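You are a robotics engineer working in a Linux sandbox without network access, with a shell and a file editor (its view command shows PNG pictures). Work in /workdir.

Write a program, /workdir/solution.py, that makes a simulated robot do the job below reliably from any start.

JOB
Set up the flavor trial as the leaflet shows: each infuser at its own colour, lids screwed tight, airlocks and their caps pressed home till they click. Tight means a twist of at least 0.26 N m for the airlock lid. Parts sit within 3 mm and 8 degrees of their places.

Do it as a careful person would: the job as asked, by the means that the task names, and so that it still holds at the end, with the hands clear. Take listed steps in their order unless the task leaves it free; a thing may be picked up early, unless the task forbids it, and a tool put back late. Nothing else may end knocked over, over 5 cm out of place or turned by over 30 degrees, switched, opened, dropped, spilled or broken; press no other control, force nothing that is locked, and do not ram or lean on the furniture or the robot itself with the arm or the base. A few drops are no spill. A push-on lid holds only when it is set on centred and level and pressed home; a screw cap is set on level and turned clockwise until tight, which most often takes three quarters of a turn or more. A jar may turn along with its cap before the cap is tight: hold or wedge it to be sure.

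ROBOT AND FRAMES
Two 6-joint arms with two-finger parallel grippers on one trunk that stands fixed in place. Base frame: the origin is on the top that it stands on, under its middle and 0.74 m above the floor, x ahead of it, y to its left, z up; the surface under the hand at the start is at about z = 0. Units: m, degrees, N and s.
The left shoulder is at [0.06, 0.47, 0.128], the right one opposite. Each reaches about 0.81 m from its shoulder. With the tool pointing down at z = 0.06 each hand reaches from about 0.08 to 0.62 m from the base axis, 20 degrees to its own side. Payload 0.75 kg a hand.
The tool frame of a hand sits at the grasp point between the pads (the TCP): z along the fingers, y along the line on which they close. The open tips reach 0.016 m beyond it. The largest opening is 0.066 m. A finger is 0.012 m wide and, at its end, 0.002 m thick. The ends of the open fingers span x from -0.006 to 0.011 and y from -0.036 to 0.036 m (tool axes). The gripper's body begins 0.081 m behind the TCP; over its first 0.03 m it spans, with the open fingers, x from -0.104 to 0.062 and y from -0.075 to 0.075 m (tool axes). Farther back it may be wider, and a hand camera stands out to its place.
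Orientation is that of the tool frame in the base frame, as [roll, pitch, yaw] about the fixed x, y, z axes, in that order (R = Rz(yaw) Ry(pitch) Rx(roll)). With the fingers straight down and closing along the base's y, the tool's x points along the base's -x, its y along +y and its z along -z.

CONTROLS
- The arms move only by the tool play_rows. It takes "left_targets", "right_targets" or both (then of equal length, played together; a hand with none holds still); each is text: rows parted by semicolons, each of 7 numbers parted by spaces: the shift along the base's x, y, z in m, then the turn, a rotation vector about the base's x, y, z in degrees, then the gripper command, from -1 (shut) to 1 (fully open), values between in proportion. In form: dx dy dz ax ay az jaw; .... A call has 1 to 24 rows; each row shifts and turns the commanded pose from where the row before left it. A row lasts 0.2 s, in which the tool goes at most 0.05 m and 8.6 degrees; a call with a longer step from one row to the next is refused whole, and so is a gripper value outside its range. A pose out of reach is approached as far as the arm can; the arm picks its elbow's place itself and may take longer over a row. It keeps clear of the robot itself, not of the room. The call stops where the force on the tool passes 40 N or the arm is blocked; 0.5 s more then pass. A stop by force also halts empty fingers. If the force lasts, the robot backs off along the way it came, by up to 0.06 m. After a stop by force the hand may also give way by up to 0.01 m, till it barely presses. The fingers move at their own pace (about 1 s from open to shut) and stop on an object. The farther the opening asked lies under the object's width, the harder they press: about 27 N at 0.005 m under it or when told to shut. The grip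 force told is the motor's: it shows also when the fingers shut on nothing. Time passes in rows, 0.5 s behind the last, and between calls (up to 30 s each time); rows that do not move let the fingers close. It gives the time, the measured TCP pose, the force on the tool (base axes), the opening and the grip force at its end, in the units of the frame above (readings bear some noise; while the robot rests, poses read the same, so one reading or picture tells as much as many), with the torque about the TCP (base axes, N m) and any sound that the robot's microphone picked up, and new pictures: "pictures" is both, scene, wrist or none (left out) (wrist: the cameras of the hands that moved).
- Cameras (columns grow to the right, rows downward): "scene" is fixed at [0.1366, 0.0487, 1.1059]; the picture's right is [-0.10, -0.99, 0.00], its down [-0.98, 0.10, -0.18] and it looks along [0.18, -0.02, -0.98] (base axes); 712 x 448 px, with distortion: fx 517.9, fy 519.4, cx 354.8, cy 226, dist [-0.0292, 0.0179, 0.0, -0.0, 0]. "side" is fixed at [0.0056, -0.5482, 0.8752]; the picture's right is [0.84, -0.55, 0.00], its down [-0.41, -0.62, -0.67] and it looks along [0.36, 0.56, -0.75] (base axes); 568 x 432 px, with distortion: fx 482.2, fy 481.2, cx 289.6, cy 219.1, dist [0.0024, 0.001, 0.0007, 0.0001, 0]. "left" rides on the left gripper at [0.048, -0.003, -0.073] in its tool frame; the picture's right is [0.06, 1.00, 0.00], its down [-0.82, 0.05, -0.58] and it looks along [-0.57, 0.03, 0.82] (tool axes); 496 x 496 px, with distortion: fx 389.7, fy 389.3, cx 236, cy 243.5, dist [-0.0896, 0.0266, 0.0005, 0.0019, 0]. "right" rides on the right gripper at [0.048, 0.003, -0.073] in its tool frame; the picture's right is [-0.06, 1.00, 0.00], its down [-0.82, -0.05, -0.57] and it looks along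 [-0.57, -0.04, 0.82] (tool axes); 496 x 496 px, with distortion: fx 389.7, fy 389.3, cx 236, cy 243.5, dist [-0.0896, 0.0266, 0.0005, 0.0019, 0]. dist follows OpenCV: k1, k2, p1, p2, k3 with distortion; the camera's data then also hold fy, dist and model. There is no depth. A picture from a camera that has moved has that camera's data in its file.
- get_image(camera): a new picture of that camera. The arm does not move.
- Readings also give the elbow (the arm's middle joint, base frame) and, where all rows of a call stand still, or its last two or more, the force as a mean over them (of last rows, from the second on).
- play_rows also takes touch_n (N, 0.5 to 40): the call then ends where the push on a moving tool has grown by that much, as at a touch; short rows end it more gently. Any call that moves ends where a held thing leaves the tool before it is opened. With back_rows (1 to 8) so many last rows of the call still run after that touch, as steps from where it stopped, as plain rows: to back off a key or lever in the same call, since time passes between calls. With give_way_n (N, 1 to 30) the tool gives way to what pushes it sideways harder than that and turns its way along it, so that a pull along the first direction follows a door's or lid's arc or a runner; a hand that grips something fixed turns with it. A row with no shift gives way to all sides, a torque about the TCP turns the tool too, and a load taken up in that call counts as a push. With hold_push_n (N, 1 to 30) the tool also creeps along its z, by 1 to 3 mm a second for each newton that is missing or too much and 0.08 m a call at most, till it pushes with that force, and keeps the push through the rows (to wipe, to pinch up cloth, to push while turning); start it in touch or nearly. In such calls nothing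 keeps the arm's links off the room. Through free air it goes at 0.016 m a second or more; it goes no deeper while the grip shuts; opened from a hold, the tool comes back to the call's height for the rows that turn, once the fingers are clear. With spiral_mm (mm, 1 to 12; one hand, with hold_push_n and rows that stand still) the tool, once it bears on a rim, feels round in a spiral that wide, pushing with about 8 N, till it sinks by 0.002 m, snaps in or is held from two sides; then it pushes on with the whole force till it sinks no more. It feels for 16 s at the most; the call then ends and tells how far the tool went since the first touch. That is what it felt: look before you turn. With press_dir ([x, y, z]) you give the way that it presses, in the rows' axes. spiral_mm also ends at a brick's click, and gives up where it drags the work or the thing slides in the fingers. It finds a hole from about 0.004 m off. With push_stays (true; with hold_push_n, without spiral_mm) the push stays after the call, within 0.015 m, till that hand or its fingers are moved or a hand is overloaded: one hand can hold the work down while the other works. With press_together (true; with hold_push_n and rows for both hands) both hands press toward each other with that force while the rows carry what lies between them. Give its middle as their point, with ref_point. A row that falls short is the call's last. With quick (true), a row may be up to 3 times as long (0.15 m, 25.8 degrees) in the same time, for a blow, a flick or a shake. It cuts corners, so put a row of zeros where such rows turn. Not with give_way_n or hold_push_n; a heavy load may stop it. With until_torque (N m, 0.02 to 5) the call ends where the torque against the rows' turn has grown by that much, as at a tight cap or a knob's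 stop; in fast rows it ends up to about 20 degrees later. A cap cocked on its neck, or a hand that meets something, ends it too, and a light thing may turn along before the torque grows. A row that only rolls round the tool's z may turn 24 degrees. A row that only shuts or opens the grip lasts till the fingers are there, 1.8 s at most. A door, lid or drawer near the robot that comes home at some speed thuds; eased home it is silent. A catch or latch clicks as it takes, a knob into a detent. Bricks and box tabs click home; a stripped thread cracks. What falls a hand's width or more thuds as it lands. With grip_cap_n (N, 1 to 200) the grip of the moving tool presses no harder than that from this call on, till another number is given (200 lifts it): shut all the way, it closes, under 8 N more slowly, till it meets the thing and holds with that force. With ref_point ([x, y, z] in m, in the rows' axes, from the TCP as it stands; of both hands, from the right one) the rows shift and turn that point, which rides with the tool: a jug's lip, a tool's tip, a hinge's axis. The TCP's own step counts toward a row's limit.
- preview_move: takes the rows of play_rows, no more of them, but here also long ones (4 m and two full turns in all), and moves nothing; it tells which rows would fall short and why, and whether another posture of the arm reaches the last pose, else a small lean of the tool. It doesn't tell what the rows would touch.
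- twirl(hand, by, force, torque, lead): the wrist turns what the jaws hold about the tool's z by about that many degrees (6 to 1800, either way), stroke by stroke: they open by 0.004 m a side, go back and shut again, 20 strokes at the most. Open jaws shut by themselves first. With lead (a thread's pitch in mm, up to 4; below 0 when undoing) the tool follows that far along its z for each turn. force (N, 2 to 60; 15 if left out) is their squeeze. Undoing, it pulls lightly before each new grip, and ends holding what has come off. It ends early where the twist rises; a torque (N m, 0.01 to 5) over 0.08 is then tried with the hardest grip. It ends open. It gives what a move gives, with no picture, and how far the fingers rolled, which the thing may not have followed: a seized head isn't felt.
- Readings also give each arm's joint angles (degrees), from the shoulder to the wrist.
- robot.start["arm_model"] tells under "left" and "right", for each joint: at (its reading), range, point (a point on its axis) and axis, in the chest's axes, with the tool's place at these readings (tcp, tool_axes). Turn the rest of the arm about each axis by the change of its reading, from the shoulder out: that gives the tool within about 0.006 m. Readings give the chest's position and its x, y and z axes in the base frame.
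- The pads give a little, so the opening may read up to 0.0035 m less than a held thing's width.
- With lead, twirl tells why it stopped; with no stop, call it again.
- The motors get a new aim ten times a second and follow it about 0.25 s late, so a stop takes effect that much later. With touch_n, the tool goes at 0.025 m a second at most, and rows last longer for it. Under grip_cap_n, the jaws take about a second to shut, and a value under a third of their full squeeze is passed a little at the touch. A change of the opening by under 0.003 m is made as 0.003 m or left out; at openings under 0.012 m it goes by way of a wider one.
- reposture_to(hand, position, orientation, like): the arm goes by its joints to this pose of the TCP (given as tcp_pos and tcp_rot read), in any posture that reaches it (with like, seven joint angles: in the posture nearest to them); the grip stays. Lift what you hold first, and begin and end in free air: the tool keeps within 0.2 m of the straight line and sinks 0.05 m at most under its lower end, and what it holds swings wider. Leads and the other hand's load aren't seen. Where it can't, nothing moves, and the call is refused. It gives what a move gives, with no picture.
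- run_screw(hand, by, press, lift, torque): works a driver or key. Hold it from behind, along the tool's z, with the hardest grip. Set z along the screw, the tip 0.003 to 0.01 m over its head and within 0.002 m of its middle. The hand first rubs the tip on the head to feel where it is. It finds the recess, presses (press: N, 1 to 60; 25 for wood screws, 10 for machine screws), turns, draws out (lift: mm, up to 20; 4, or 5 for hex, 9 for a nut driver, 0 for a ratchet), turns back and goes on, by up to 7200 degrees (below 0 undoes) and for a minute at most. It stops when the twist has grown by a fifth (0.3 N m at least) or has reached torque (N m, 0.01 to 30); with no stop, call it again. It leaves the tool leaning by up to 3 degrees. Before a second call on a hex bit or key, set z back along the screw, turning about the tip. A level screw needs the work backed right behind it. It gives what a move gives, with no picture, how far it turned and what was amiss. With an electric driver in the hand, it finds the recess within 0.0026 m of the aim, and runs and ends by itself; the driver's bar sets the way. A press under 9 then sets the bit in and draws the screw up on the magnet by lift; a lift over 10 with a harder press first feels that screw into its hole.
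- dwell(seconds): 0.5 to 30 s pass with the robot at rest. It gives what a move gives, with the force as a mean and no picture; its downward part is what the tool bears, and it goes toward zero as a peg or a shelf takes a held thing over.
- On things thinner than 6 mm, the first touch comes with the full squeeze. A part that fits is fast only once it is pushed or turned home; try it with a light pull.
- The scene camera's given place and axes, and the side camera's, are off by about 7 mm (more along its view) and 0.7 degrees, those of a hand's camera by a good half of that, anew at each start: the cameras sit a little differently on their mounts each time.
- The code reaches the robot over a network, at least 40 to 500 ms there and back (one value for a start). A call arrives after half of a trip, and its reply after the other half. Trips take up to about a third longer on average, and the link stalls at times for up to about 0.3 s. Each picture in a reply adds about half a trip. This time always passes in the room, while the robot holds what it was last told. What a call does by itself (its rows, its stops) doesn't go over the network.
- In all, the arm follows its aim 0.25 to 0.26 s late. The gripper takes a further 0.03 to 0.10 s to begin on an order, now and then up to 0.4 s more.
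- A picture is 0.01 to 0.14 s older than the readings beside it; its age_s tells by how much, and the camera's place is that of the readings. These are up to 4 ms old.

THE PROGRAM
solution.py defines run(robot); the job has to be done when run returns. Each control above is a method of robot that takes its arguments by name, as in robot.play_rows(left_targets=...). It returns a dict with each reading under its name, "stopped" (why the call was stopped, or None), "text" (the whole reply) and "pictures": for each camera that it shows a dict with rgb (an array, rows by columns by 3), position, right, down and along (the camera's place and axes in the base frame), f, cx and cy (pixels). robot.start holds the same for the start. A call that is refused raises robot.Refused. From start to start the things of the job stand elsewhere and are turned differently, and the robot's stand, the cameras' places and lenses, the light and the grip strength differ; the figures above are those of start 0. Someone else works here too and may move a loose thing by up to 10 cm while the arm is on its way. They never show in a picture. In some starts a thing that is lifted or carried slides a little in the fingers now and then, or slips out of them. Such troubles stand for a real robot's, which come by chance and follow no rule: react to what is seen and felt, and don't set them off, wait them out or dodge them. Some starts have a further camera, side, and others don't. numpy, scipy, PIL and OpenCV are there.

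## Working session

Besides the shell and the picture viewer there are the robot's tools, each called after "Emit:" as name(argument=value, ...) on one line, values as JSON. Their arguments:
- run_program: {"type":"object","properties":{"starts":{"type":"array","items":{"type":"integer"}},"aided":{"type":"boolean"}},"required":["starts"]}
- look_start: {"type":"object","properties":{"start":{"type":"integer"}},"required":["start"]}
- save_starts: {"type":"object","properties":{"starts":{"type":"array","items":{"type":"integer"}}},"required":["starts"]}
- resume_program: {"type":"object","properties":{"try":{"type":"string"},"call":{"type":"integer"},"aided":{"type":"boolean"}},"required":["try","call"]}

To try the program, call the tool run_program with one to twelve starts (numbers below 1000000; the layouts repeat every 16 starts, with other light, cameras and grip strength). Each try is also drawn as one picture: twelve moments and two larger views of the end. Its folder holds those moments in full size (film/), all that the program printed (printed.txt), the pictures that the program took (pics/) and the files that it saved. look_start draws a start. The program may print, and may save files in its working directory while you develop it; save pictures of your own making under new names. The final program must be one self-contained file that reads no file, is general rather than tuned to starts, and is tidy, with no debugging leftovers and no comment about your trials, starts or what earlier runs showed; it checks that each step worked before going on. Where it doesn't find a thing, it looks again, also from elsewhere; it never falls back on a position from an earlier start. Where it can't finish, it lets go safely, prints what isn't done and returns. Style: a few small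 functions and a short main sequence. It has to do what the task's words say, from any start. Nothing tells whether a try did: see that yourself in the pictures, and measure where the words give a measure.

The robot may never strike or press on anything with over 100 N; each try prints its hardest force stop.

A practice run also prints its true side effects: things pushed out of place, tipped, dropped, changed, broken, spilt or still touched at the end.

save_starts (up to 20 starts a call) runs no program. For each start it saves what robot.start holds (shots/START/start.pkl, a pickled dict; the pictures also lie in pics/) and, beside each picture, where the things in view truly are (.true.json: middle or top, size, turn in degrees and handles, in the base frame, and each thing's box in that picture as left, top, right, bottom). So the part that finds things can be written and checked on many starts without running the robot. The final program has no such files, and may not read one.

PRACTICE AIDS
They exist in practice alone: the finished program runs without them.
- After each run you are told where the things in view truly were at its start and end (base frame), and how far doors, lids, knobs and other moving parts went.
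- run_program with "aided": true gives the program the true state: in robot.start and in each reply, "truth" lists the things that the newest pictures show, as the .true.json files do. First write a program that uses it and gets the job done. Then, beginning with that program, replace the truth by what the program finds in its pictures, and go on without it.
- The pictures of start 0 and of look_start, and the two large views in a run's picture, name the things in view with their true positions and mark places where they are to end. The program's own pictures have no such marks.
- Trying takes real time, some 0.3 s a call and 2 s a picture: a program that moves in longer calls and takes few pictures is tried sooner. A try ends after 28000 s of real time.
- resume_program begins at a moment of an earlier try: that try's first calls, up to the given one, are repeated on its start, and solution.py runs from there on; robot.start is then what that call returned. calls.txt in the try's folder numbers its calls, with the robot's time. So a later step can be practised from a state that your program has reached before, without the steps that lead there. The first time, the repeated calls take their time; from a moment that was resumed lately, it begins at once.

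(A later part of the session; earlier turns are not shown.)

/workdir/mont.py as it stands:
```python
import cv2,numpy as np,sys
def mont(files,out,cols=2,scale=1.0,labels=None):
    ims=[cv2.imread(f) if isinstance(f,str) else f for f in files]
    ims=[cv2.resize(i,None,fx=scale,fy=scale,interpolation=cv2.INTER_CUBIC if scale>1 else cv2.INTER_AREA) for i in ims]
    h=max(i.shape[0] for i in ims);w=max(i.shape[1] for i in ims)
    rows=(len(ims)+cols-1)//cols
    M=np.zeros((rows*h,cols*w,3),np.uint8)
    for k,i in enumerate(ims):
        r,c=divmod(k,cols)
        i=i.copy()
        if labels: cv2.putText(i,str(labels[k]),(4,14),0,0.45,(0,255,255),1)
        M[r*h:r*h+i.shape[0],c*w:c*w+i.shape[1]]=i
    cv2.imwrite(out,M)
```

Emit:
run_program(starts=[48,49,52,53,54,57,58,60], aided=true)

```text
start 48: the program ran to its end; ended at 1708 s after 975 calls; force stops 0; side effects: none; picture: runs/040_start48/film.png
truly, at the start (base frame, m): jar holder middle [0.33, 0.04, 0.017], turned -90.0 degrees; trial jar middle [0.13, 0.026, 0.048], turned -160.0 degrees; ginger infuser middle [0.456, 0.291, 0.024], turned 6.0 degrees; airlock bell middle [0.479, -0.149, 0.019], turned 88.0 degrees; trial jar middle [0.384, 0.421, 0.048], turned -169.0 degrees; berry infuser middle [0.279, 0.444, 0.024], turned 23.0 degrees; airlock bell middle [0.524, -0.013, 0.019], turned 76.0 degrees; trial jar middle [0.489, 0.406, 0.048], turned -41.0 degrees; mint infuser middle [0.343, 0.323, 0.024], turned -74.0 degrees; airlock bell middle [0.092, -0.085, 0.019], turned 157.0 degrees; stick thermometer middle [0.455, -0.05, 0.067], turned -90.0 degrees; airlock lid middle [0.232, -0.248, 0.011], turned 132.0 degrees; airlock body middle [0.407, 0.162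, 0.018], turned -157.0 degrees; airlock cap middle [0.235, 0.197, 0.006], turned 169.0 degrees; airlock lid middle [0.337, -0.193, 0.011], turned -29.0 degrees; airlock body middle [0.484, 0.2, 0.018], turned 142.0 degrees
truly, at the end (base frame, m): jar holder middle [0.329, 0.04, 0.017], turned -90.0 degrees; trial jar middle [0.332, -0.032, 0.056], turned 116.0 degrees; ginger infuser middle [0.332, 0.158, 0.083], turned -108.0 degrees; airlock bell middle [0.33, -0.032, 0.154], turned 81.0 degrees; trial jar middle [0.333, 0.158, 0.056], turned 89.0 degrees; berry infuser middle [0.332, 0.062, 0.083], turned -83.0 degrees; airlock bell middle [0.332, 0.156, 0.154], turned 76.0 degrees; trial jar middle [0.333, 0.063, 0.056], turned -152.0 degrees; mint infuser middle [0.332, -0.031, 0.083], turned -40.0 degrees; airlock bell middle [0.333, 0.062, 0.154], turned -161.0 degrees; stick thermometer middle [0.333, -0.099, 0.072], turned 9.0 degrees; airlock lid middle [0.332, -0.032, 0.103], turned -136.0 degrees; airlock body middle [0.333, 0.063, 0.136], turned 177.0 degrees; airlock cap middle [0.333, 0.158, 0.173], turned 169.0 degrees; airlock lid middle [0.333, 0.063, 0.103], turned 38.0 degrees; airlock body middle [0.333, 0.158, 0.136], turned -119.0 degrees
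Trying again: the jar is not where it was
The flavor trial is set up.

start 49: the program ran to its end; ended at 1577 s after 968 calls; force stops 1, the hardest at 65 N; side effects: trial bell is still touched; picture: runs/040_start49/film.png
truly, at the start (base frame, m): jar holder middle [0.315, -0.015, 0.017], turned -86.0 degrees; trial jar middle [0.149, 0.249, 0.048], turned -17.0 degrees; ginger infuser middle [0.465, 0.281, 0.024], turned -133.0 degrees; airlock bell middle [0.337, -0.379, 0.019], turned -133.0 degrees; trial jar middle [0.285, 0.253, 0.048], turned 98.0 degrees; berry infuser middle [0.188, 0.359, 0.024], turned -174.0 degrees; airlock bell middle [0.279, -0.304, 0.019], turned -22.0 degrees; trial jar middle [0.384, 0.24, 0.048], turned -78.0 degrees; mint infuser middle [0.286, 0.352, 0.024], turned -90.0 degrees; airlock bell middle [0.45, -0.264, 0.019], turned -107.0 degrees; stick thermometer middle [0.405, -0.1, 0.067], turned -90.0 degrees; airlock lid middle [0.178, -0.232, 0.011], turned 15.0 degrees; airlock body middle [0.476, 0.148, 0.018], turned -61.0 degrees; airlock cap middle [0.112, 0.1, 0.006], turned 139.0 degrees; airlock lid middle [0.305, -0.238, 0.011], turned -90.0 degrees; airlock body middle [0.488, -0.069, 0.018], turned -17.0 degrees
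truly, at the end (base frame, m): jar holder middle [0.317, -0.015, 0.017], turned -86.0 degrees; trial jar middle [0.32, 0.008, 0.056], turned -113.0 degrees; ginger infuser middle [0.508, 0.068, 0.028], turned 135.0 degrees; airlock bell middle [0.328, -0.087, 0.154], turned -124.0 degrees; trial jar middle [0.528, 0.086, 0.027], turned -38.0 degrees; berry infuser middle [0.321, 0.009, 0.083], turned 172.0 degrees; airlock bell middle [0.321, 0.009, 0.154], turned -55.0 degrees; trial jar middle [0.326, -0.087, 0.056], turned -174.0 degrees; mint infuser middle [0.326, -0.087, 0.083], turned -68.0 degrees; airlock bell middle [0.24, 0.645, 0.317], turned -148.0 degrees; stick thermometer middle [0.405, -0.1, 0.067], turned -87.0 degrees; airlock lid middle [0.32, 0.008, 0.103], turned -147.0 degrees; airlock body middle [0.47, 0.03, 0.029], turned -49.0 degrees; airlock cap middle [0.112, 0.1, 0.006], turned 139.0 degrees; airlock lid middle [0.326, -0.087, 0.103], turned -12.0 degrees; airlock body middle [0.32, 0.008, 0.136], turned 135.0 degrees
Trying again: the right hand has met something
Trying again: the airlock body is not seen in its place
Trying again: the right hand has met something
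Trying again: the airlock body is not seen in its place
Trying again: the airlock body is not seen in its place
Trying again: the airlock body is not seen in its place
Trying again: the airlock body is not seen in its place
Trying again: the airlock body is not seen in its place
Trying again: the airlock body is not seen in its place
Not done: airlock cap, airlock cap, airlock cap, airlock bell, thermometer

start 52: the program ran to its end; ended at 586 s after 336 calls; force stops 5, the hardest at 47 N; side effects: trial jar is still touched; trial lid is still touched; picture: runs/040_start52/film.png
truly, at the start (base frame, m): jar holder middle [0.361, 0.053, 0.017], turned -85.0 degrees; trial jar middle [0.124, -0.035, 0.048], turned 73.0 degrees; ginger infuser middle [0.538, 0.287, 0.024], turned 89.0 degrees; airlock bell middle [0.209, -0.098, 0.019], turned -151.0 degrees; trial jar middle [0.299, 0.294, 0.048], turned 162.0 degrees; berry infuser middle [0.196, 0.317, 0.024], turned -60.0 degrees; airlock bell middle [0.125, -0.253, 0.019], turned -154.0 degrees; trial jar middle [0.127, 0.122, 0.048], turned 58.0 degrees; mint infuser middle [0.414, 0.287, 0.024], turned 7.0 degrees; airlock bell middle [0.172, -0.164, 0.019], turned 46.0 degrees; stick thermometer middle [0.455, -0.05, 0.067], turned -90.0 degrees; airlock lid middle [0.267, -0.17, 0.011], turned -94.0 degrees; airlock body middle [0.267, 0.414, 0.018], turned -79.0 degrees; airlock cap middle [0.219, 0.128, 0.006], turned 114.0 degrees; airlock lid middle [0.356, -0.209, 0.011], turned -103.0 degrees; airlock body middle [0.534, -0.072, 0.018], turned 155.0 degrees
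truly, at the end (base frame, m): jar holder middle [0.36, 0.053, 0.017], turned -85.0 degrees; trial jar middle [0.236, -0.655, 0.337], turned 89.0 degrees; ginger infuser middle [0.353, 0.17, 0.083], turned 84.0 degrees; airlock bell middle [0.209, -0.098, 0.019], turned -151.0 degrees; trial jar middle [0.353, 0.17, 0.056], turned 162.0 degrees; berry infuser middle [0.361, 0.077, 0.083], turned -63.0 degrees; airlock bell middle [0.125, -0.253, 0.019], turned -154.0 degrees; trial jar middle [0.362, 0.077, 0.056], turned 56.0 degrees; mint infuser middle [0.241, -0.658, 0.364], turned 42.0 degrees; airlock bell middle [0.172, -0.164, 0.019], turned 46.0 degrees; stick thermometer middle [0.455, -0.05, 0.067], turned -90.0 degrees; airlock lid middle [0.267, -0.17, 0.011], turned -94.0 degrees; airlock body middle [0.267, 0.414, 0.018], turned -79.0 degrees; airlock cap middle [0.219, 0.128, 0.006], turned 114.0 degrees; airlock lid middle [0.245, -0.662, 0.389], turned 170.0 degrees; airlock body middle [0.534, -0.072, 0.018], turned 155.0 degrees
Trying again: the infuser is not seen in its place
Trying again: the right hand has met something
Trying again: the right hand has met something
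Trying again: the right hand has met something
Trying again: the right hand has met something
Trying again: the right hand has met something
Trying again: the right hand has met something
Trying again: the right hand has met something
Not done: lid, lid, lid, airlock cap, airlock cap, airlock cap, airlock body, airlock body, airlock body, airlock bell, airlock bell, airlock bell, thermometer

start 53: the program ran to its end; ended at 1138 s after 681 calls; force stops 1, the hardest at 42 N; side effects: none; picture: runs/040_start53/film.png
truly, at the start (base frame, m): jar holder middle [0.325, 0.024, 0.017], turned -95.0 degrees; trial jar middle [0.281, 0.271, 0.048], turned 16.0 degrees; ginger infuser middle [0.51, 0.406, 0.024], turned -179.0 degrees; airlock bell middle [0.582, -0.334, 0.019], turned 178.0 degrees; trial jar middle [0.064, 0.26, 0.048], turned -54.0 degrees; berry infuser middle [0.175, 0.33, 0.024], turned -79.0 degrees; airlock bell middle [0.29, -0.35, 0.019], turned -145.0 degrees; trial jar middle [0.172, 0.245, 0.048], turned -88.0 degrees; mint infuser middle [0.49, 0.281, 0.024], turned 171.0 degrees; airlock bell middle [0.44, -0.107, 0.019], turned -106.0 degrees; stick thermometer middle [0.42, -0.047, 0.067], turned -94.0 degrees; airlock lid middle [0.281, -0.204, 0.011], turned -94.0 degrees; airlock body middle [0.512, 0.01, 0.018], turned 40.0 degrees; airlock cap middle [0.221, 0.11, 0.006], turned 168.0 degrees; airlock lid middle [0.365, -0.192, 0.011], turned -86.0 degrees; airlock body middle [0.533, 0.186, 0.018], turned -136.0 degrees
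truly, at the end (base frame, m): jar holder middle [0.324, 0.024, 0.017], turned -95.0 degrees; trial jar middle [0.087, 0.19, 0.048], turned 61.0 degrees; ginger infuser middle [0.087, 0.19, 0.075], turned -132.0 degrees; airlock bell middle [0.582, -0.334, 0.019], turned 178.0 degrees; trial jar middle [0.33, 0.047, 0.056], turned -156.0 degrees; berry infuser middle [0.33, 0.047, 0.082], turned -109.0 degrees; airlock bell middle [0.29, -0.35, 0.019], turned -145.0 degrees; trial jar middle [0.321, -0.048, 0.056], turned -9.0 degrees; mint infuser middle [0.321, -0.048, 0.082], turned 150.0 degrees; airlock bell middle [0.44, -0.107, 0.019], turned -106.0 degrees; stick thermometer middle [0.42, -0.047, 0.067], turned -94.0 degrees; airlock lid middle [0.33, 0.047, 0.103], turned 5.0 degrees; airlock body middle [0.512, 0.01, 0.018], turned 40.0 degrees; airlock cap middle [0.221, 0.11, 0.006], turned 168.0 degrees; airlock lid middle [0.087, 0.19, 0.101], turned -140.0 degrees; airlock body middle [0.533, 0.186, 0.018], turned -136.0 degrees
Trying again: the infuser is not seen in its place
Trying again: the lid is not where it was
Trying again: the lid is not where it was
Trying again: the lid is not found
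Trying again: the left hand has met something
Trying again: the lid is not where it was
Trying again: the lid is not where it was
Trying again: the lid is not where it was
Not done: lid, airlock cap, airlock cap, airlock cap, airlock body, airlock body, airlock body, airlock bell, airlock bell, airlock bell, thermometer

start 54: the program ran to its end; ended at 1247 s after 832 calls; force stops 0; side effects: trial infuser is still touched; picture: runs/040_start54/film.png
truly, at the start (base frame, m): jar holder middle [0.37, 0.013, 0.017], turned -90.0 degrees; trial jar middle [0.127, 0.222, 0.048], turned 154.0 degrees; ginger infuser middle [0.495, 0.329, 0.024], turned 55.0 degrees; airlock bell middle [0.28, -0.12, 0.019], turned -124.0 degrees; trial jar middle [0.264, 0.468, 0.048], turned 89.0 degrees; berry infuser middle [0.234, 0.286, 0.024], turned -51.0 degrees; airlock bell middle [0.452, -0.275, 0.019], turned -162.0 degrees; trial jar middle [0.502, 0.214, 0.048], turned -93.0 degrees; mint infuser middle [0.392, 0.299, 0.024], turned -39.0 degrees; airlock bell middle [0.4, -0.247, 0.019], turned 143.0 degrees; stick thermometer middle [0.473, -0.073, 0.067], turned -97.0 degrees; airlock lid middle [0.171, -0.154, 0.011], turned -153.0 degrees; airlock body middle [0.315, 0.238, 0.018], turned -6.0 degrees; airlock cap middle [0.258, 0.155, 0.006], turned -83.0 degrees; airlock lid middle [0.276, -0.238, 0.011], turned -179.0 degrees; airlock body middle [0.49, -0.206, 0.018], turned -63.0 degrees
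truly, at the end (base frame, m): jar holder middle [0.371, 0.013, 0.017], turned -90.0 degrees; trial jar middle [0.375, 0.035, 0.056], turned 152.0 degrees; ginger infuser middle [0.375, 0.13, 0.083], turned 56.0 degrees; airlock bell middle [0.28, -0.12, 0.019], turned -124.0 degrees; trial jar middle [0.375, 0.13, 0.056], turned 88.0 degrees; berry infuser middle [0.375, 0.036, 0.083], turned 57.0 degrees; airlock bell middle [0.452, -0.275, 0.019], turned -162.0 degrees; trial jar middle [0.375, -0.059, 0.056], turned 4.0 degrees; mint infuser middle [0.374, -0.057, 0.127], turned -122.0 degrees; airlock bell middle [0.4, -0.247, 0.019], turned 143.0 degrees; stick thermometer middle [0.473, -0.073, 0.067], turned -97.0 degrees; airlock lid middle [0.171, -0.154, 0.011], turned -153.0 degrees; airlock body middle [0.315, 0.238, 0.018], turned -6.0 degrees; airlock cap middle [0.258, 0.155, 0.006], turned -83.0 degrees; airlock lid middle [0.276, -0.238, 0.011], turned -179.0 degrees; airlock body middle [0.49, -0.206, 0.018], turned -63.0 degrees
Trying again: the holder is not where it was
Trying again: a part slipped out of the right hand
Trying again: the jar is not where it was
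Trying again: the infuser does not go in
Trying again: the infuser does not go in
Trying again: the infuser does not go in
Trying again: the infuser does not go in
Trying again: the infuser has moved
Trying again: the infuser does not go in

start 57: the program ran to its end; ended at 1538 s after 996 calls; force stops 0; side effects: spigot lever on the floor; spigot lever was pushed out of place; trial bell is still touched; picture: runs/040_start57/film.png
truly, at the start (base frame, m): jar holder middle [0.28, -0.01, 0.017], turned -90.0 degrees; trial jar middle [0.162, 0.219, 0.048], turned 166.0 degrees; ginger infuser middle [0.389, 0.414, 0.024], turned 64.0 degrees; airlock bell middle [0.481, -0.311, 0.019], turned 141.0 degrees; trial jar middle [0.063, 0.223, 0.048], turned 109.0 degrees; berry infuser middle [0.268, 0.331, 0.024], turned -98.0 degrees; airlock bell middle [0.337, -0.347, 0.019], turned 121.0 degrees; trial jar middle [0.431, 0.21, 0.048], turned 179.0 degrees; mint infuser middle [0.349, 0.229, 0.024], turned 45.0 degrees; airlock bell middle [0.359, -0.193, 0.019], turned -38.0 degrees; stick thermometer middle [0.373, -0.094, 0.067], turned -86.0 degrees; airlock lid middle [0.106, -0.272, 0.011], turned -106.0 degrees; airlock body middle [0.46, -0.226, 0.018], turned 63.0 degrees; airlock cap middle [0.128, 0.129, 0.006], turned 86.0 degrees; airlock lid middle [0.359, -0.275, 0.011], turned -111.0 degrees; airlock body middle [0.252, 0.201, 0.018], turned 166.0 degrees
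truly, at the end (base frame, m): jar holder middle [0.279, -0.01, 0.017], turned -90.0 degrees; trial jar middle [0.242, 0.711, 0.027], turned -143.0 degrees; ginger infuser middle [0.282, 0.108, 0.083], turned -17.0 degrees; airlock bell middle [0.302, -0.006, 0.21], turned -101.0 degrees; trial jar middle [0.283, 0.108, 0.056], turned 25.0 degrees; berry infuser middle [0.224, 0.732, 0.027], turned -141.0 degrees; airlock bell middle [0.281, -0.082, 0.154], turned 121.0 degrees; trial jar middle [0.283, -0.082, 0.056], turned -98.0 degrees; mint infuser middle [0.283, -0.082, 0.083], turned 79.0 degrees; airlock bell middle [0.484, -0.056, 0.019], turned 172.0 degrees; stick thermometer middle [0.373, -0.094, 0.067], turned -86.0 degrees; airlock lid middle [0.283, -0.082, 0.103], turned -8.0 degrees; airlock body middle [0.191, 0.774, 0.028], turned -139.0 degrees; airlock cap middle [0.128, 0.129, 0.006], turned 86.0 degrees; airlock lid middle [0.212, 0.748, 0.028], turned 38.0 degrees; airlock body middle [0.283, 0.108, 0.136], turned 18.0 degrees
Trying again: the jar does not go in
Trying again: the lid is not where it was
Trying again: the airlock body is not seen in its place
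Trying again: the airlock body is not seen in its place
Trying again: the airlock body is not seen in its place
Trying again: the airlock body is not seen in its place
Trying again: the airlock body is not seen in its place
Trying again: the airlock body is not seen in its place
Trying again: the airlock body is not seen in its place

start 58: the program ran to its end; ended at 1741 s after 1116 calls; force stops 0; side effects: trial bell is still touched; picture: runs/040_start58/film.png
truly, at the start (base frame, m): jar holder middle [0.359, 0.054, 0.017], turned -95.0 degrees; trial jar middle [0.138, 0.222, 0.048], turned -179.0 degrees; ginger infuser middle [0.496, 0.319, 0.024], turned -126.0 degrees; airlock bell middle [0.059, -0.136, 0.019], turned 97.0 degrees; trial jar middle [0.583, 0.243, 0.048], turned -53.0 degrees; berry infuser middle [0.242, 0.306, 0.024], turned -81.0 degrees; airlock bell middle [0.148, -0.295, 0.019], turned -78.0 degrees; trial jar middle [0.395, 0.336, 0.048], turned -30.0 degrees; mint infuser middle [0.343, 0.461, 0.024], turned -98.0 degrees; airlock bell middle [0.354, -0.302, 0.019], turned -6.0 degrees; stick thermometer middle [0.48, -0.018, 0.067], turned -89.0 degrees; airlock lid middle [0.252, -0.219, 0.011], turned 149.0 degrees; airlock body middle [0.521, -0.109, 0.018], turned 176.0 degrees; airlock cap middle [0.147, 0.072, 0.006], turned 10.0 degrees; airlock lid middle [0.344, -0.208, 0.011], turned -99.0 degrees; airlock body middle [0.431, -0.18, 0.018], turned 166.0 degrees
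truly, at the end (base frame, m): jar holder middle [0.357, 0.052, 0.017], turned -95.0 degrees; trial jar middle [0.372, 0.17, 0.056], turned 82.0 degrees; ginger infuser middle [0.372, 0.17, 0.083], turned 126.0 degrees; airlock bell middle [0.371, 0.169, 0.154], turned 97.0 degrees; trial jar middle [0.256, 0.162, 0.027], turned -133.0 degrees; berry infuser middle [0.236, 0.18, 0.027], turned 65.0 degrees; airlock bell middle [0.385, 0.069, 0.211], turned -178.0 degrees; trial jar middle [0.354, -0.019, 0.056], turned 51.0 degrees; mint infuser middle [0.354, -0.019, 0.083], turned -172.0 degrees; airlock bell middle [0.354, -0.019, 0.154], turned 156.0 degrees; stick thermometer middle [0.48, -0.018, 0.067], turned -89.0 degrees; airlock lid middle [0.354, -0.019, 0.103], turned -115.0 degrees; airlock body middle [0.354, -0.019, 0.136], turned 149.0 degrees; airlock cap middle [0.147, 0.072, 0.006], turned 10.0 degrees; airlock lid middle [0.372, 0.17, 0.103], turned 99.0 degrees; airlock body middle [0.195, 0.215, 0.028], turned -134.0 degrees
Trying again: the holder is not where it was
Trying again: the airlock body does not go in
Trying again: the airlock body is not seen in its place
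Trying again: the airlock body is not seen in its place
Trying again: the airlock body is not seen in its place
Trying again: the airlock body is not seen in its place
Trying again: the airlock body is not seen in its place
Trying again: the airlock body is not seen in its place
Trying again: the airlock body is not seen in its place

start 60: the program ran to its end; ended at 963 s after 596 calls; force stops 0; side effects: trial lid is still touched; picture: runs/040_start60/film.png
truly, at the start (base frame, m): jar holder middle [0.291, -0.011, 0.017], turned -90.0 degrees; trial jar middle [0.111, 0.317, 0.048], turned 90.0 degrees; ginger infuser middle [0.371, 0.258, 0.024], turned -18.0 degrees; airlock bell middle [0.192, -0.193, 0.019], turned -38.0 degrees; trial jar middle [0.098, 0.193, 0.048], turned -2.0 degrees; berry infuser middle [0.234, 0.373, 0.024], turned -11.0 degrees; airlock bell middle [0.09, -0.271, 0.019], turned -167.0 degrees; trial jar middle [0.185, 0.224, 0.048], turned -102.0 degrees; mint infuser middle [0.386, 0.388, 0.024], turned -152.0 degrees; airlock bell middle [0.201, -0.367, 0.019], turned -73.0 degrees; stick thermometer middle [0.389, -0.045, 0.067], turned -91.0 degrees; airlock lid middle [0.055, -0.134, 0.011], turned 95.0 degrees; airlock body middle [0.476, 0.134, 0.018], turned -13.0 degrees; airlock cap middle [0.105, 0.006, 0.006], turned 6.0 degrees; airlock lid middle [0.31, -0.263, 0.011], turned -109.0 degrees; airlock body middle [0.475, 0.248, 0.018], turned -124.0 degrees
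truly, at the end (base frame, m): jar holder middle [0.289, -0.009, 0.017], turned -90.0 degrees; trial jar middle [0.292, 0.109, 0.056], turned 90.0 degrees; ginger infuser middle [0.293, 0.109, 0.083], turned -21.0 degrees; airlock bell middle [0.192, -0.193, 0.019], turned -38.0 degrees; trial jar middle [0.294, -0.081, 0.056], turned 69.0 degrees; berry infuser middle [0.285, 0.018, 0.085], turned 53.0 degrees; airlock bell middle [0.09, -0.271, 0.019], turned -167.0 degrees; trial jar middle [0.289, 0.016, 0.058], turned -105.0 degrees; mint infuser middle [0.293, -0.081, 0.083], turned -64.0 degrees; airlock bell middle [0.201, -0.367, 0.019], turned -73.0 degrees; stick thermometer middle [0.368, -0.016, 0.067], turned -77.0 degrees; airlock lid middle [0.24, -0.652, 0.33], turned 90.0 degrees; airlock body middle [0.476, 0.134, 0.018], turned -13.0 degrees; airlock cap middle [0.105, 0.006, 0.006], turned 6.0 degrees; airlock lid middle [0.31, -0.263, 0.011], turned -109.0 degrees; airlock body middle [0.475, 0.248, 0.018], turned -124.0 degrees
Trying again: the holder is not where it was
Trying again: the infuser is not seen in its place
Trying again: the right hand has met something
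Trying again: the right hand has met something
Trying again: the infuser is not seen in its place
Trying again: the infuser is not seen in its place
Trying again: the infuser is not seen in its place
Trying again: the infuser is not seen in its place
Trying again: the infuser is not seen in its place
Not done: lid, lid, lid, airlock cap, airlock cap, airlock cap, airlock body, airlock body, airlock body, airlock bell, airlock bell, airlock bell, thermometer
```

```bash
cd /workdir; cat dl.sh cl.sh mo.py; for s in 48 49 52 53 54 57 58 60; do echo == $s; grep -n "MISHAP\|STOPPED\|END" runs/040_start$s/dev.txt | cut -c1-170 | head -8; done
```

```text
#!/bin/bash
awk -v a=$3 -v b=$4 '{n=substr($1,2)+0} n>=a && n<=b' runs/$1_start$2/dev.txt | cut -c1-${5:-200}
#!/bin/bash
# cl.sh RUN START from to
awk -v a=$3 -v b=$4 '$1>=a && $1<=b' runs/$1_start$2/calls.log | cut -c1-${5:-175}
import sys,glob,cv2,pickle
from mont import mont
# mo.py RUN start:n,start:n [cols] [scale] [raw]
ims=[];ns=sys.argv[2].split(',')
for x in ns:
    s,n=x.split(':'); d=glob.glob(f'runs/{sys.argv[1]}_start{s}')[0]
    if len(sys.argv)>5: im=cv2.imdecode(pickle.load(open(f'{d}/ov/{int(n):04d}.pic','rb'))['rgb'],1)[...,::-1]; ims.append((im[::-1,::-1] if im.shape[0]==im.shape[1] else im).copy())
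    else: ims.append(cv2.imread(f'{d}/ov/{int(n):04d}.jpg'))
mont(ims,'v/a.png',cols=int(sys.argv[3]) if len(sys.argv)>3 else 3,scale=float(sys.argv[4]) if len(sys.argv)>4 else 1,labels=ns)
== 48
77:[71] !!! MISHAP the jar is not where it was
496:[975] END t 1708 real 2062 cpu 82 mem 435
== 49
332:[651] !!! MISHAP the right hand has met something
403:[796] !!! MISHAP the airlock body is not seen in its place
407:[803]    STOPPED stopped in row 6 (right hand): the force on the tool passed its limit at 65 N (the readings are from after the stop); the commanded pose is now the m
408:[803] !!! MISHAP the right hand has met something
428:[832] !!! MISHAP the airlock body is not seen in its place
444:[859] !!! MISHAP the airlock body is not seen in its place
460:[888] !!! MISHAP the airlock body is not seen in its place
476:[914] !!! MISHAP the airlock body is not seen in its place
== 52
164:[298] !!! MISHAP the infuser is not seen in its place
167:[300]    STOPPED stopped in row 3 (right hand): the force on the tool passed its limit at 45 N (the readings are from after the stop); the commanded pose is now the m
168:[300] !!! MISHAP the right hand has met something
171:[302]    STOPPED stopped in row 3 (right hand): the force on the tool passed its limit at 44 N (the readings are from after the stop); the commanded pose is now the m
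172:[302] !!! MISHAP the right hand has met something
177:[308]    STOPPED stopped in row 4 (right hand): the force on the tool passed its limit at 40 N (the readings are from after the stop); the commanded pose is now the m
178:[308] !!! MISHAP the right hand has met something
183:[314]    STOPPED stopped in row 4 (right hand): the force on the tool passed its limit at 41 N (the readings are from after the stop); the commanded pose is now the m
== 53
259:[501] !!! MISHAP the infuser is not seen in its place
270:[518] !!! MISHAP the lid is not where it was
291:[550] !!! MISHAP the lid is not where it was
324:[622] !!! MISHAP the lid is not found
337:[636]    STOPPED stopped in row 24 (left hand): the force on the tool passed its limit at 42 N (the readings are from after the stop); the commanded pose is now the m
338:[636] !!! MISHAP the left hand has met something
346:[646] !!! MISHAP the lid is not where it was
360:[663] !!! MISHAP the lid is not where it was
== 54
111:[154] !!! MISHAP the holder is not where it was
124:[182]    STOPPED stopped in row 5 (right hand): the held thing left the tool; the commanded pose is now the measured one
125:[182] !!! MISHAP a part slipped out of the right hand
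138:[197] !!! MISHAP the jar is not where it was
223:[371] !!! MISHAP the infuser does not go in
266:[457] !!! MISHAP the infuser does not go in
309:[544] !!! MISHAP the infuser does not go in
352:[634] !!! MISHAP the infuser does not go in
== 57
131:[214] !!! MISHAP the jar does not go in
190:[353] !!! MISHAP the lid is not where it was
402:[801] !!! MISHAP the airlock body is not seen in its place
418:[829] !!! MISHAP the airlock body is not seen in its place
435:[858] !!! MISHAP the airlock body is not seen in its place
451:[885] !!! MISHAP the airlock body is not seen in its place
468:[912] !!! MISHAP the airlock body is not seen in its place
486:[942] !!! MISHAP the airlock body is not seen in its place
== 58
93:[116] !!! MISHAP the holder is not where it was
351:[694] !!! MISHAP the airlock body does not go in
461:[926] !!! MISHAP the airlock body is not seen in its place
477:[953] !!! MISHAP the airlock body is not seen in its place
493:[980] !!! MISHAP the airlock body is not seen in its place
511:[1007] !!! MISHAP the airlock body is not seen in its place
527:[1035] !!! MISHAP the airlock body is not seen in its place
545:[1063] !!! MISHAP the airlock body is not seen in its place
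== 60
110:[158] !!! MISHAP the holder is not where it was
198:[371] !!! MISHAP the infuser is not seen in its place
214:[401] !!! MISHAP the right hand has met something
231:[432] !!! MISHAP the right hand has met something
258:[483] !!! MISHAP the infuser is not seen in its place
274:[510] !!! MISHAP the infuser is not seen in its place
290:[539] !!! MISHAP the infuser is not seen in its place
306:[566] !!! MISHAP the infuser is not seen in its place
```

```bash
cd /workdir && ./dl.sh 040 52 255 300 190; ./cl.sh 040 52 268 300 200
```

```text
[263] lower -> None s(1.8,0.3,-0.1) s(-0.4,0.9,-4.3) s(0.3,0.6,2.2) s(0.4,1.4,-3.1) 104(0.3,0.6,-2.0|4) 99(-0.9,1.3,-4.1|1) 94(-0.6,0.8,-1.7|3) 90(-0.7,0.6,-0.1|3) 85(-0.9,1.0,-0.6|4) 81(-1.
[264]   fit see_held infuser 0.76/0.75 moved [-0.5 -0.2  0.2] tilt 1.0 | err [2.7 3.2 2.2] tilt 1
[268]   fit check_seat infuser 0.71/1.00 moved [-0.3  0.4 -0.4] tilt 0.3 | err [2.4 3.5 0.1] tilt 0
[268] === advance lid t 453
[268] pick_up lid right slot 2 tilt 12 head 40 open 66 cost 2.1 turn True at [ 360. -206.   11.]
[274]   fit examine lid 0.71/1.00 moved [-0.4 -2.   0.8] tilt 0.1 | err [3.6 1.  0.8] tilt 0
[280]   fit examine lid 0.62/1.00 moved [ 0.4 -0.5  0. ] tilt 0.0 | err [4.  0.5 0.8] tilt 0
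[281] reach_in -> [0.7 1.6 1.8] F [-1.8  1.1  6.8] Mz -0.10 w 66.0 g 0
[282] pick_up -> lid right slot 2 tilt 12 head 40 open 66 cost 0.5 turn True at [ 360.  -208.5   11.8] F [-2.6 -2.2  6.1] Mz 0.02 w 55.7 g 19 grasp off [2.3 0.  6.6]
[285]   fit see_held lid 0.54/0.88 moved [ 0.3 -0.4 -0.1] tilt 0.4 | err [ 2.3  1.8 -0.5] tilt 0
[285]   fit see_place holder 0.73/0.20 moved [-0.3 -1.6 -0.2] tilt 0.0 | err [ 1.3  2.  -0.2] tilt 0
[285]   fit see_place infuser 0.56/0.73 moved [-0.9 -0.4 -0.5] tilt 0.1 | err [ 2.   1.3 -0.7] tilt 0
[294] lower -> None s(-3.7,0.8,0.1) s(-0.4,0.1,6.1) s(1.0,-0.6,2.3) s(-0.6,0.4,2.5) 106(-0.7,0.7,0.2|4) 103(-0.4,1.3,2.8|7) 100(0.5,1.4,3.3|5) 96(1.2,0.8,4.8|10)
[295]   fit see_held lid 0.56/0.85 moved [0.7 0.1 0.5] tilt 6.9 | err [2.6 1.6 0.6] tilt 7
[298]   fit see_held lid 0.60/0.87 moved [-0.7 -1.   0.3] tilt 8.7 | err [2.2 1.5 0.4] tilt 10
[298]   fit see_place holder 0.76/0.15 moved [-0.1  0.  -0.1] tilt 0.0 | err [ 1.2  2.1 -0.1] tilt 0
[298]   fit see_place infuser 0.08/0.63 moved [ 0.1 -1.6 -0.2] tilt 0.4
[298] !!! MISHAP the infuser is not seen in its place
[298] === recover
[298] set_down lid
[300]    STOPPED stopped in row 3 (right hand): the force on the tool passed its limit at 45 N (the readings are from after the stop); the commanded pose is now the me
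[300] !!! MISHAP the right hand has met something
[300] === recover
[300] set_down lid
269 l park<travel [358.4 592.1 342.8] F [7.9 3.1 6.6] w 63.7
270 l park<travel [245.6 654.2 334.6] F [4.6 4.  5. ] w 63.7
271 l anchor<park [245.2 653.6 335.1] F [3.6 5.3 5.4] w 63.7
272 r travel<pick_up [ 346.4 -220.    84.6] F [1.6 0.3 4.3] w 66.0 lid[356, -209, 11]/0/-103
273 r travel<pick_up [ 350.  -218.2   72.9] F [0.8 1.1 3.5] w 66.0 lid[356, -209, 11]/0/-103
275 r line_up<pick_up [ 355.3 -217.9   48.4] F [0.1 1.1 3.7] w 66.0 lid[356, -209, 11]/0/-103
276 r settle<line_up [ 355.2 -216.    39.8] F [2.  0.5 4. ] w 66.0 lid[356, -209, 11]/0/-103
277 r settle<line_up [ 356.5 -216.2   45.8] F [ 2.4 -0.2  3. ] w 66.0 lid[356, -209, 11]/0/-103
278 r settle<line_up [ 354.9 -218.9   41.4] F [ 1.6 -1.   2.4] w 66.0 lid[356, -209, 11]/0/-103
279 r settle<line_up [ 355.5 -216.1   41. ] F [ 0.3 -1.   2.9] w 66.0 lid[356, -209, 11]/0/-103
281 r reach_in<pick_up [ 357.8 -213.6   16.9] F [-1.8  1.1  6.8] w 66.0 lid[356, -209, 11]/0/-103
282 r grip<pick_up [ 359.8 -216.    16.8] F [-2.6 -2.2  6.1] w 55.7 lid[357, -211, 11]/0/-103
283 r travel<put_in [340.2  18.8 173.4] F [ -9.3 -16.6  -6.6] w 55.7 lid[336, 25, 168]/0/-102 inf[370, -18, 83]/0/123 jar[370, -19, 56]/0/173
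284 r travel<put_in [344.2  16.5 158.6] F [ 9.3 18.4  3.5] w 55.7 lid[340, 23, 154]/0/-103 inf[370, -18, 83]/0/123 jar[370, -19, 56]/0/173
286 r line_up<lower [376.3 -26.2 134.7] F [ 9.3 14.2  1.7] w 55.7 lid[373, -20, 129]/1/-103 inf[370, -18, 83]/0/123 jar[370, -19, 56]/0/173
287 r settle<line_up [369.5 -23.2 126.9] F [4.8 6.2 1.4] w 55.7 lid[366, -17, 122]/1/-102 inf[370, -18, 83]/0/123 jar[370, -19, 56]/0/173
288 r settle<line_up [372.7 -23.8 132.9] F [2.  0.5 3.2] w 55.7 lid[369, -18, 128]/1/-103 inf[370, -18, 83]/0/123 jar[370, -19, 56]/0/173
289 r settle<line_up [374.1 -24.6 129.1] F [2.2 1.  3.9] w 55.7 lid[370, -18, 124]/1/-102 inf[370, -18, 83]/0/123 jar[370, -19, 56]/0/173
290 r settle<line_up [372.5 -23.6 129.3] F [0.9 0.7 3.6] w 55.7 lid[369, -18, 124]/1/-102 inf[370, -18, 83]/0/123 jar[370, -19, 56]/0/173
291 r lower<put_in [372.4 -23.3 122. ] F [0.6 0.3 3.7] w 55.7 lid[369, -17, 116]/0/-102 inf[370, -18, 83]/0/123 jar[370, -19, 56]/0/173
292 r lower<put_in [372.7 -22.7 121.1] F [1.5 1.9 6.8] w 55.7 lid[369, -17, 116]/0/-102 inf[370, -18, 83]/0/123 jar[370, -19, 56]/0/173
293 r lower<put_in [373.7 -22.6 118.1] F [2.6 1.9 5.2] w 55.7 lid[370, -16, 113]/4/-102 inf[370, -18, 83]/0/123 jar[370, -18, 56]/0/173
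294 r lower<put_in [374.4 -23.2 116.1] F [ 5.9  7.7 10.1] w 55.7 lid[371, -17, 111]/7/-102 inf[370, -18, 82]/0/123 jar[370, -18, 55]/0/173
296 r travel<put_in [345.2   7.1 156.7] F [ 9.1 15.   1.1] w 55.7 lid[341, 14, 153]/8/-100 inf[345, 16, 127]/8/126 jar[347, 18, 100]/8/174
297 r travel<put_in [351.5   3.8 152.6] F [ 8.4 15.2  0.5] w 55.7 lid[347, 10, 149]/10/-101 inf[351, 13, 123]/10/125 jar[354, 16, 96]/10/173
299 r travel<set_down [162.7  79.9  99.7] F [ 5.5 -9.1 22.4] w 55.2 lid[156, 88, 104]/12/-62 inf[160, 88, 78]/12/167 jar[167, 87, 51]/12/-143
300 r travel<set_down [167.3  85.   98. ] F [ 0.6 -1.4 -0.5] w 54.7 lid[160, 93, 103]/10/-61 inf[164, 92, 77]/10/170 jar[169, 91, 51]/10/-141
```

```bash
cd /workdir && ./dl.sh 040 53 484 501 230 | grep -v examine; ./cl.sh 040 53 490 500 200; echo; ./dl.sh 040 60 355 371 230 | grep -v examine; ./cl.sh 040 60 358 371 200
```

```text
[484] lower -> None s(-0.3,0.0,0.1) 106(-0.9,0.7,0.6|4) 103(-0.6,1.6,2.8|6) 100(-0.5,1.8,4.7|7)
[485]   fit see_held lid 0.63/0.82 moved [-0.1  0.2  0.3] tilt 2.9 | err [-8.7 -0.6  1.8] tilt 3
[488]   fit see_held lid 0.60/0.82 moved [-0.1 -0.   0. ] tilt 0.3 | err [-8.5 -1.1  1.7] tilt 0
[488]   fit see_place holder 0.05/0.01 moved [-0.  -1.3 -0.3] tilt 0.0 | err [-7.2 -1.4 -0.3] tilt 0
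[488]   fit see_place infuser 0.61/0.81 moved [-0.  -1.6  0.5] tilt 0.3 | err [-8.3 -1.   0.5] tilt 0
[497] lower -> None s(-0.1,0.8,-0.9) s(1.3,0.0,-0.5) s(-1.4,0.2,-1.3) s(-0.8,-0.3,-2.5) 106(-0.9,-0.6,-2.7|4) 103(-1.1,-0.2,0.1|1) 100(-0.8,0.1,3.5|5) 96(-0.4,1.2,7.2|6)
[498]   fit see_held lid 0.59/0.82 moved [-0.1  0.   0. ] tilt 0.7 | err [-8.8 -0.9  1.7] tilt 1
[501]   fit see_held lid 0.61/0.82 moved [-0.1 -0.  -0.1] tilt 0.9 | err [-9.3 -1.2  2.9] tilt 1
[501]   fit see_place holder -0.04/0.01 moved [-0.1 -0.4 -0.1] tilt 0.0 | err [-7.2 -0.4 -0.1] tilt 0
[501]   fit see_place infuser 0.02/0.80 moved [ 3.9 -2.1 -0. ] tilt 2.7
[501] !!! MISHAP the infuser is not seen in its place
[501] === recover
[501] set_down lid
490 r settle<line_up [338.6 141.3 133.7] F [1.8 1.7 3.4] w 54.6 lid[339, 142, 121]/0/173 inf[339, 141, 83]/0/-180 jar[339, 141, 56]/0/14
491 r settle<line_up [340.  140.5 134.2] F [ 0.2 -1.4  1.7] w 54.6 lid[340, 141, 121]/0/173 inf[339, 141, 83]/0/-180 jar[339, 141, 56]/0/14
492 r settle<line_up [337.2 140.8 133.3] F [2.6 5.3 2.8] w 54.6 lid[337, 141, 120]/0/173 inf[339, 141, 83]/0/-180 jar[339, 141, 56]/0/14
493 r settle<line_up [337.8 140.3 132.1] F [3.3 6.6 3.2] w 54.6 lid[338, 141, 119]/0/173 inf[339, 141, 83]/0/-180 jar[339, 141, 56]/0/14
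494 r lower<put_in [337.8 139.9 126.8] F [2.8 5.6 3.8] w 54.6 lid[338, 141, 114]/0/173 inf[339, 141, 83]/0/-180 jar[339, 141, 56]/0/14
495 r lower<put_in [337.7 140.3 126.2] F [-1.6 -5.2  0.8] w 54.6 lid[338, 141, 113]/0/173 inf[338, 141, 83]/0/-180 jar[339, 141, 56]/0/14
496 r lower<put_in [338.  140.6 126.1] F [1.3 1.9 4.6] w 54.6 lid[338, 141, 113]/0/173 inf[339, 141, 83]/0/-180 jar[339, 141, 56]/0/14
497 r lower<put_in [338.5 141.6 126.3] F [ 0.1 -0.6  6. ] w 54.6 lid[339, 142, 113]/1/173 inf[339, 142, 83]/1/-179 jar[339, 142, 56]/1/14
499 r travel<put_in [288.6 138.5 176.5] F [ 7.4 17.  -1.5] w 54.6 lid[291, 138, 164]/1/173 inf[290, 138, 137]/1/-179 jar[291, 138, 110]/1/14
500 r travel<put_in [295.4 136.3 171.2] F [ 6.8 17.8 -0.5] w 54.6 lid[297, 136, 158]/1/172 inf[296, 136, 132]/1/-180 jar[297, 137, 105]/1/13

[357] lower -> None s(3.2,-2.7,0.1) s(-0.8,0.4,4.3) s(0.8,0.1,4.0) s(-0.1,-0.3,2.4) 106(-0.3,-0.8,1.1|3) 103(-0.4,-0.9,-0.3|4) 100(-0.3,-0.7,3.0|4) 96(-0.0,-0.4,4.7|7)
[358]   fit see_held lid 0.50/0.88 moved [-0.3 -0.2 -0.1] tilt 7.5
[361]   fit see_held lid 0.52/0.89 moved [ 0.  -0.3  0. ] tilt 0.6
[361]   fit see_place holder 0.86/0.04 moved [-0.9 -0.   0.1] tilt 0.0 | err [-0.4 -0.1  0.1] tilt 0
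[361]   fit see_place infuser 0.71/0.60 moved [-2.3  0.5  1.8] tilt 0.1 | err [-0.9  0.5  1.8] tilt 0
[367] lower -> None s(3.4,-1.5,-0.4) s(2.3,-1.5,-0.1) s(2.1,-0.5,2.3) s(1.5,0.3,4.2) 106(1.3,-0.8,6.2|5)
[368]   fit see_held lid 0.49/0.85 moved [-0.3 -0.1  0.3] tilt 6.6
[371]   fit see_held lid 0.61/0.86 moved [ 0.4 -0.4 -0.9] tilt 3.0
[371]   fit see_place holder 0.58/0.09 moved [-0.9 -0.4 -0.1] tilt 0.0 | err [-0.5 -0.5 -0.1] tilt 0
[371]   fit see_place infuser 0.23/0.93 moved [-0.8  3.9 -0.2] tilt 2.7 | err [ 3.8 -3.4 -2.3] tilt 6
[371] !!! MISHAP the infuser is not seen in its place
[371] === recover
[371] set_down lid
359 r travel<put_in [381.5 -37.7 156.2] F [-1.7 -2.9  0.2] w 55.2 the[389, -45, 67]/0/-91
360 r travel<put_in [381.3 -26.2 135.9] F [ -9.9 -13.5  -4.2] w 55.2 the[389, -44, 67]/1/-91
362 r line_up<lower [296.2   9.3 125.9] F [ 2.9  1.9 -2.1] w 54.9 inf[291, 18, 84]/6/57 the[335, -16, 65]/37/-98 jar[292, 15, 58]/6/-103
363 r settle<line_up [297.4   9.8 125.8] F [ 8.1 12.8  1.1] w 54.9 inf[291, 18, 84]/6/57 the[335, -16, 65]/37/-97 jar[293, 15, 58]/6/-103
364 r settle<line_up [296.3   9.8 126.1] F [ 3.7  1.2 -3.1] w 54.9 inf[291, 18, 84]/6/57 the[334, -16, 65]/36/-97 jar[292, 15, 58]/6/-103
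365 r settle<line_up [296.1  10.9 128.4] F [10.2 14.8  2.1] w 54.9 inf[291, 18, 84]/6/56 the[334, -15, 66]/35/-96 jar[292, 15, 58]/6/-103
366 r settle<line_up [295.5  11.7 130.3] F [ 8.8 11.3  5.5] w 54.9 inf[291, 19, 85]/6/56 the[334, -15, 66]/35/-96 jar[292, 15, 58]/6/-103
367 r lower<put_in [295.4  10.6 127.3] F [ 9.2 10.8  5.3] w 54.9 inf[291, 19, 85]/6/56 the[333, -15, 66]/35/-96 jar[292, 15, 58]/6/-104
369 r travel<put_in [292.1 -34.7 176.6] F [ 9.5 14.2  3. ] w 54.6 inf[295, -82, 83]/0/-64 jar[292, 15, 58]/6/-104 jar[295, -83, 56]/0/69
370 r travel<put_in [296.3 -39.5 162. ] F [ 8.7 13.8  2.5] w 54.6 inf[295, -82, 83]/0/-64 jar[295, -83, 56]/0/69 hol[291, -11, 17]/0/-90
```

```bash
cd /workdir && ./dl.sh 040 57 775 801 230 | grep -v examine; ./cl.sh 040 57 778 801 200
```

```text
[783] lower -> None s(-0.5,0.4,-2.5) s(0.9,0.2,1.6) s(0.7,0.6,0.8) s(0.2,0.2,-0.4) 175(-0.1,0.3,-0.7|4) 171(-0.6,-0.0,-0.2|4) 166(-0.6,0.1,0.2|3) 162(-1.1,-0.5,-0.1|4) 158(-1.4,-0.4,-0.3|3)
[784]   fit see_held bell 0.74/0.52 moved [ 0.3 -0.3  0.3] tilt 0.3 | err [-3.1 -0.5 -0. ] tilt 1
[788]   fit check_seat bell 0.73/1.00 moved [-2.1 -0.5  0.5] tilt 0.6 | err [-2.6 -0.6  0.5] tilt 0
[788] === advance airlock bell t 1187
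[788] pick_up airlock bell right slot 1 tilt -12 head 30 open 37 cost 2.3 turn True at [ 477.7 -313.4   17.9]
[796] reach_in -> [0.7 1.  0.7] F [2.2 0.  3.6] Mz 0.04 w 36.9 g 0
[797] pick_up -> airlock bell right slot 1 tilt -12 head 30 open 37 cost 1.5 turn True at [ 477.4 -313.9   20.4] F [5.3 1.6 4.9] Mz 0.03 w 19.4 g 18 grasp off [2.4 0.  8. ]
[801]   fit see_held bell 0.78/0.50 moved [-0.4  0.3 -0.8] tilt 0.4 | err [-3.1 -1.4  1.6] tilt 1
[801]   fit see_place holder 0.64/0.08 moved [-1.   0.1 -0.9] tilt 0.0 | err [-3.8  0.1 -0.9] tilt 0
[801]   fit see_place body 0.14/0.90 moved [5.8 0.6 0.1] tilt 3.0
[801] !!! MISHAP the airlock body is not seen in its place
[801] === recover
[801] set_down airlock bell
778 r settle<line_up [281.9 -73.3 217.5] F [ 7.7 10.8  4.7] w 19.9 bel[283, -82, 199]/1/122 lid[283, -82, 103]/0/-8 inf[283, -82, 83]/0/79
779 r lower<put_in [281.6 -73.2 212.2] F [ 7.3 11.6  4.1] w 19.9 bel[283, -82, 193]/1/122 lid[283, -82, 103]/0/-8 inf[283, -82, 83]/0/79
780 r lower<put_in [281.1 -73.5 208.4] F [ 6.9 11.4  3.6] w 19.9 bel[283, -82, 190]/1/122 lid[283, -82, 103]/0/-8 inf[283, -82, 83]/0/79
781 r lower<put_in [281.1 -73.3 204.6] F [ 7.3 11.5  3.4] w 19.9 bel[282, -82, 186]/1/122 lid[283, -82, 103]/0/-8 inf[283, -82, 83]/0/79
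782 r lower<put_in [280.6 -73.9 200. ] F [ 7.3 11.3  3.7] w 19.9 bel[282, -82, 181]/1/122 lid[283, -82, 103]/0/-8 inf[283, -82, 83]/0/79
783 r lower<put_in [280.3 -73.8 195.6] F [ 7.3 11.8  3.4] w 19.9 bel[282, -82, 177]/1/122 lid[283, -82, 103]/0/-8 inf[283, -82, 83]/0/79
785 r let_go<put_in [279.3 -74.1 195.8] F [ 7.3 11.1  3.8] w 19.9 bel[281, -83, 177]/1/122 lid[283, -82, 103]/0/-8 inf[283, -82, 83]/0/79
786 r grip<let_go [279.3 -73.9 195.6] F [ 6.5 11.5  3.2] w 36.9 bel[281, -82, 154]/0/121 lid[283, -82, 103]/0/-8 inf[283, -82, 83]/0/79
787 r let_go<put_in [277.4 -74.4 253. ] F [ -5.6 -11.6  -6.5] w 36.9 bel[281, -82, 154]/0/121 lid[283, -82, 103]/0/-8 inf[283, -82, 83]/0/79
789 r travel<pick_up [ 496.  -301.5  106.8] F [1.7 0.3 2.7] w 36.9 bel[481, -311, 19]/0/141
790 r travel<pick_up [ 496.9 -299.6   91.1] F [1.4 0.3 3.7] w 36.9 bel[481, -311, 19]/0/141
792 r line_up<pick_up [ 489.1 -302.8   60.6] F [12.6  5.3 -0.8] w 36.9 bel[481, -311, 19]/0/141
793 r settle<line_up [ 491.4 -304.9   60.2] F [2.7 0.5 3.8] w 36.9 bel[481, -311, 19]/0/141
794 r settle<line_up [ 490.4 -304.4   57.5] F [ 2.1 -0.4  3.4] w 36.9 bel[481, -311, 19]/0/141
796 r reach_in<pick_up [ 485.3 -306.    38.2] F [2.2 0.  3.6] w 36.9 bel[481, -311, 19]/0/141
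797 r grip<pick_up [ 485.3 -306.5   36.4] F [5.3 1.6 4.9] w 19.4 bel[481, -311, 19]/0/141
798 r travel<put_in [311.1 -13.4 236.4] F [-0.4 -2.4 -5.2] w 19.4 bel[313, -15, 216]/2/27 hol[279, -10, 17]/0/-90
799 r travel<put_in [296.9  -3.9 241.4] F [ 2.4  4.  -2.8] w 19.4 bel[299, -5, 221]/1/22 hol[279, -10, 17]/0/-90
800 r travel<put_in [301.5  -4.2 229.9] F [ 7.8 15.4  5.7] w 19.4 bel[304, -5, 209]/1/21 hol[279, -10, 17]/0/-90
```

```bash
cd /workdir && for s in 49 57 58; do echo == $s; grep -n "press_home\|HEARD\|MISHAP" runs/040_start$s/dev.txt | cut -c1-120 | sed -n 1,22p; done
```

```text
== 49
298:[579] press_home airlock body slot 2
302:[591]    HEARD ['heard: snap']
319:[624] press_home airlock body slot 0
324:[636]    HEARD ['heard: snap']
332:[651] !!! MISHAP the right hand has met something
361:[710] press_home airlock body slot 1
366:[726]    HEARD ['heard: snap']
403:[796] !!! MISHAP the airlock body is not seen in its place
408:[803] !!! MISHAP the right hand has met something
428:[832] !!! MISHAP the airlock body is not seen in its place
444:[859] !!! MISHAP the airlock body is not seen in its place
460:[888] !!! MISHAP the airlock body is not seen in its place
476:[914] !!! MISHAP the airlock body is not seen in its place
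492:[940] !!! MISHAP the airlock body is not seen in its place
509:[965] !!! MISHAP the airlock body is not seen in its place
== 57
131:[214] !!! MISHAP the jar does not go in
190:[353] !!! MISHAP the lid is not where it was
330:[660] press_home airlock body slot 0
335:[671]    HEARD ['heard: snap']
352:[705] press_home airlock body slot 1
356:[719]    HEARD ['heard: snap']
373:[748] press_home airlock body slot 2
377:[760]    HEARD ['heard: snap']
402:[801] !!! MISHAP the airlock body is not seen in its place
418:[829] !!! MISHAP the airlock body is not seen in its place
435:[858] !!! MISHAP the airlock body is not seen in its place
451:[885] !!! MISHAP the airlock body is not seen in its place
468:[912] !!! MISHAP the airlock body is not seen in its place
477:[928]    HEARD ['heard: thud']
478:[929]    HEARD ['heard: thud, thud, thud, thud']
486:[942] !!! MISHAP the airlock body is not seen in its place
502:[970] !!! MISHAP the airlock body is not seen in its place
518:[996] !!! MISHAP the airlock body is not seen in its place
== 58
93:[116] !!! MISHAP the holder is not where it was
306:[602] press_home airlock body slot 0
311:[612]    HEARD ['heard: snap']
351:[694] !!! MISHAP the airlock body does not go in
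386:[767] press_home airlock body slot 1
391:[780]    HEARD ['heard: snap']
397:[783]    HEARD ['heard: thud']
418:[835] press_home airlock body slot 2
424:[852]    HEARD ['heard: snap']
461:[926] !!! MISHAP the airlock body is not seen in its place
477:[953] !!! MISHAP the airlock body is not seen in its place
493:[980] !!! MISHAP the airlock body is not seen in its place
511:[1007] !!! MISHAP the airlock body is not seen in its place
527:[1035] !!! MISHAP the airlock body is not seen in its place
545:[1063] !!! MISHAP the airlock body is not seen in its place
561:[1090] !!! MISHAP the airlock body is not seen in its place
577:[1116] !!! MISHAP the airlock body is not seen in its place
```

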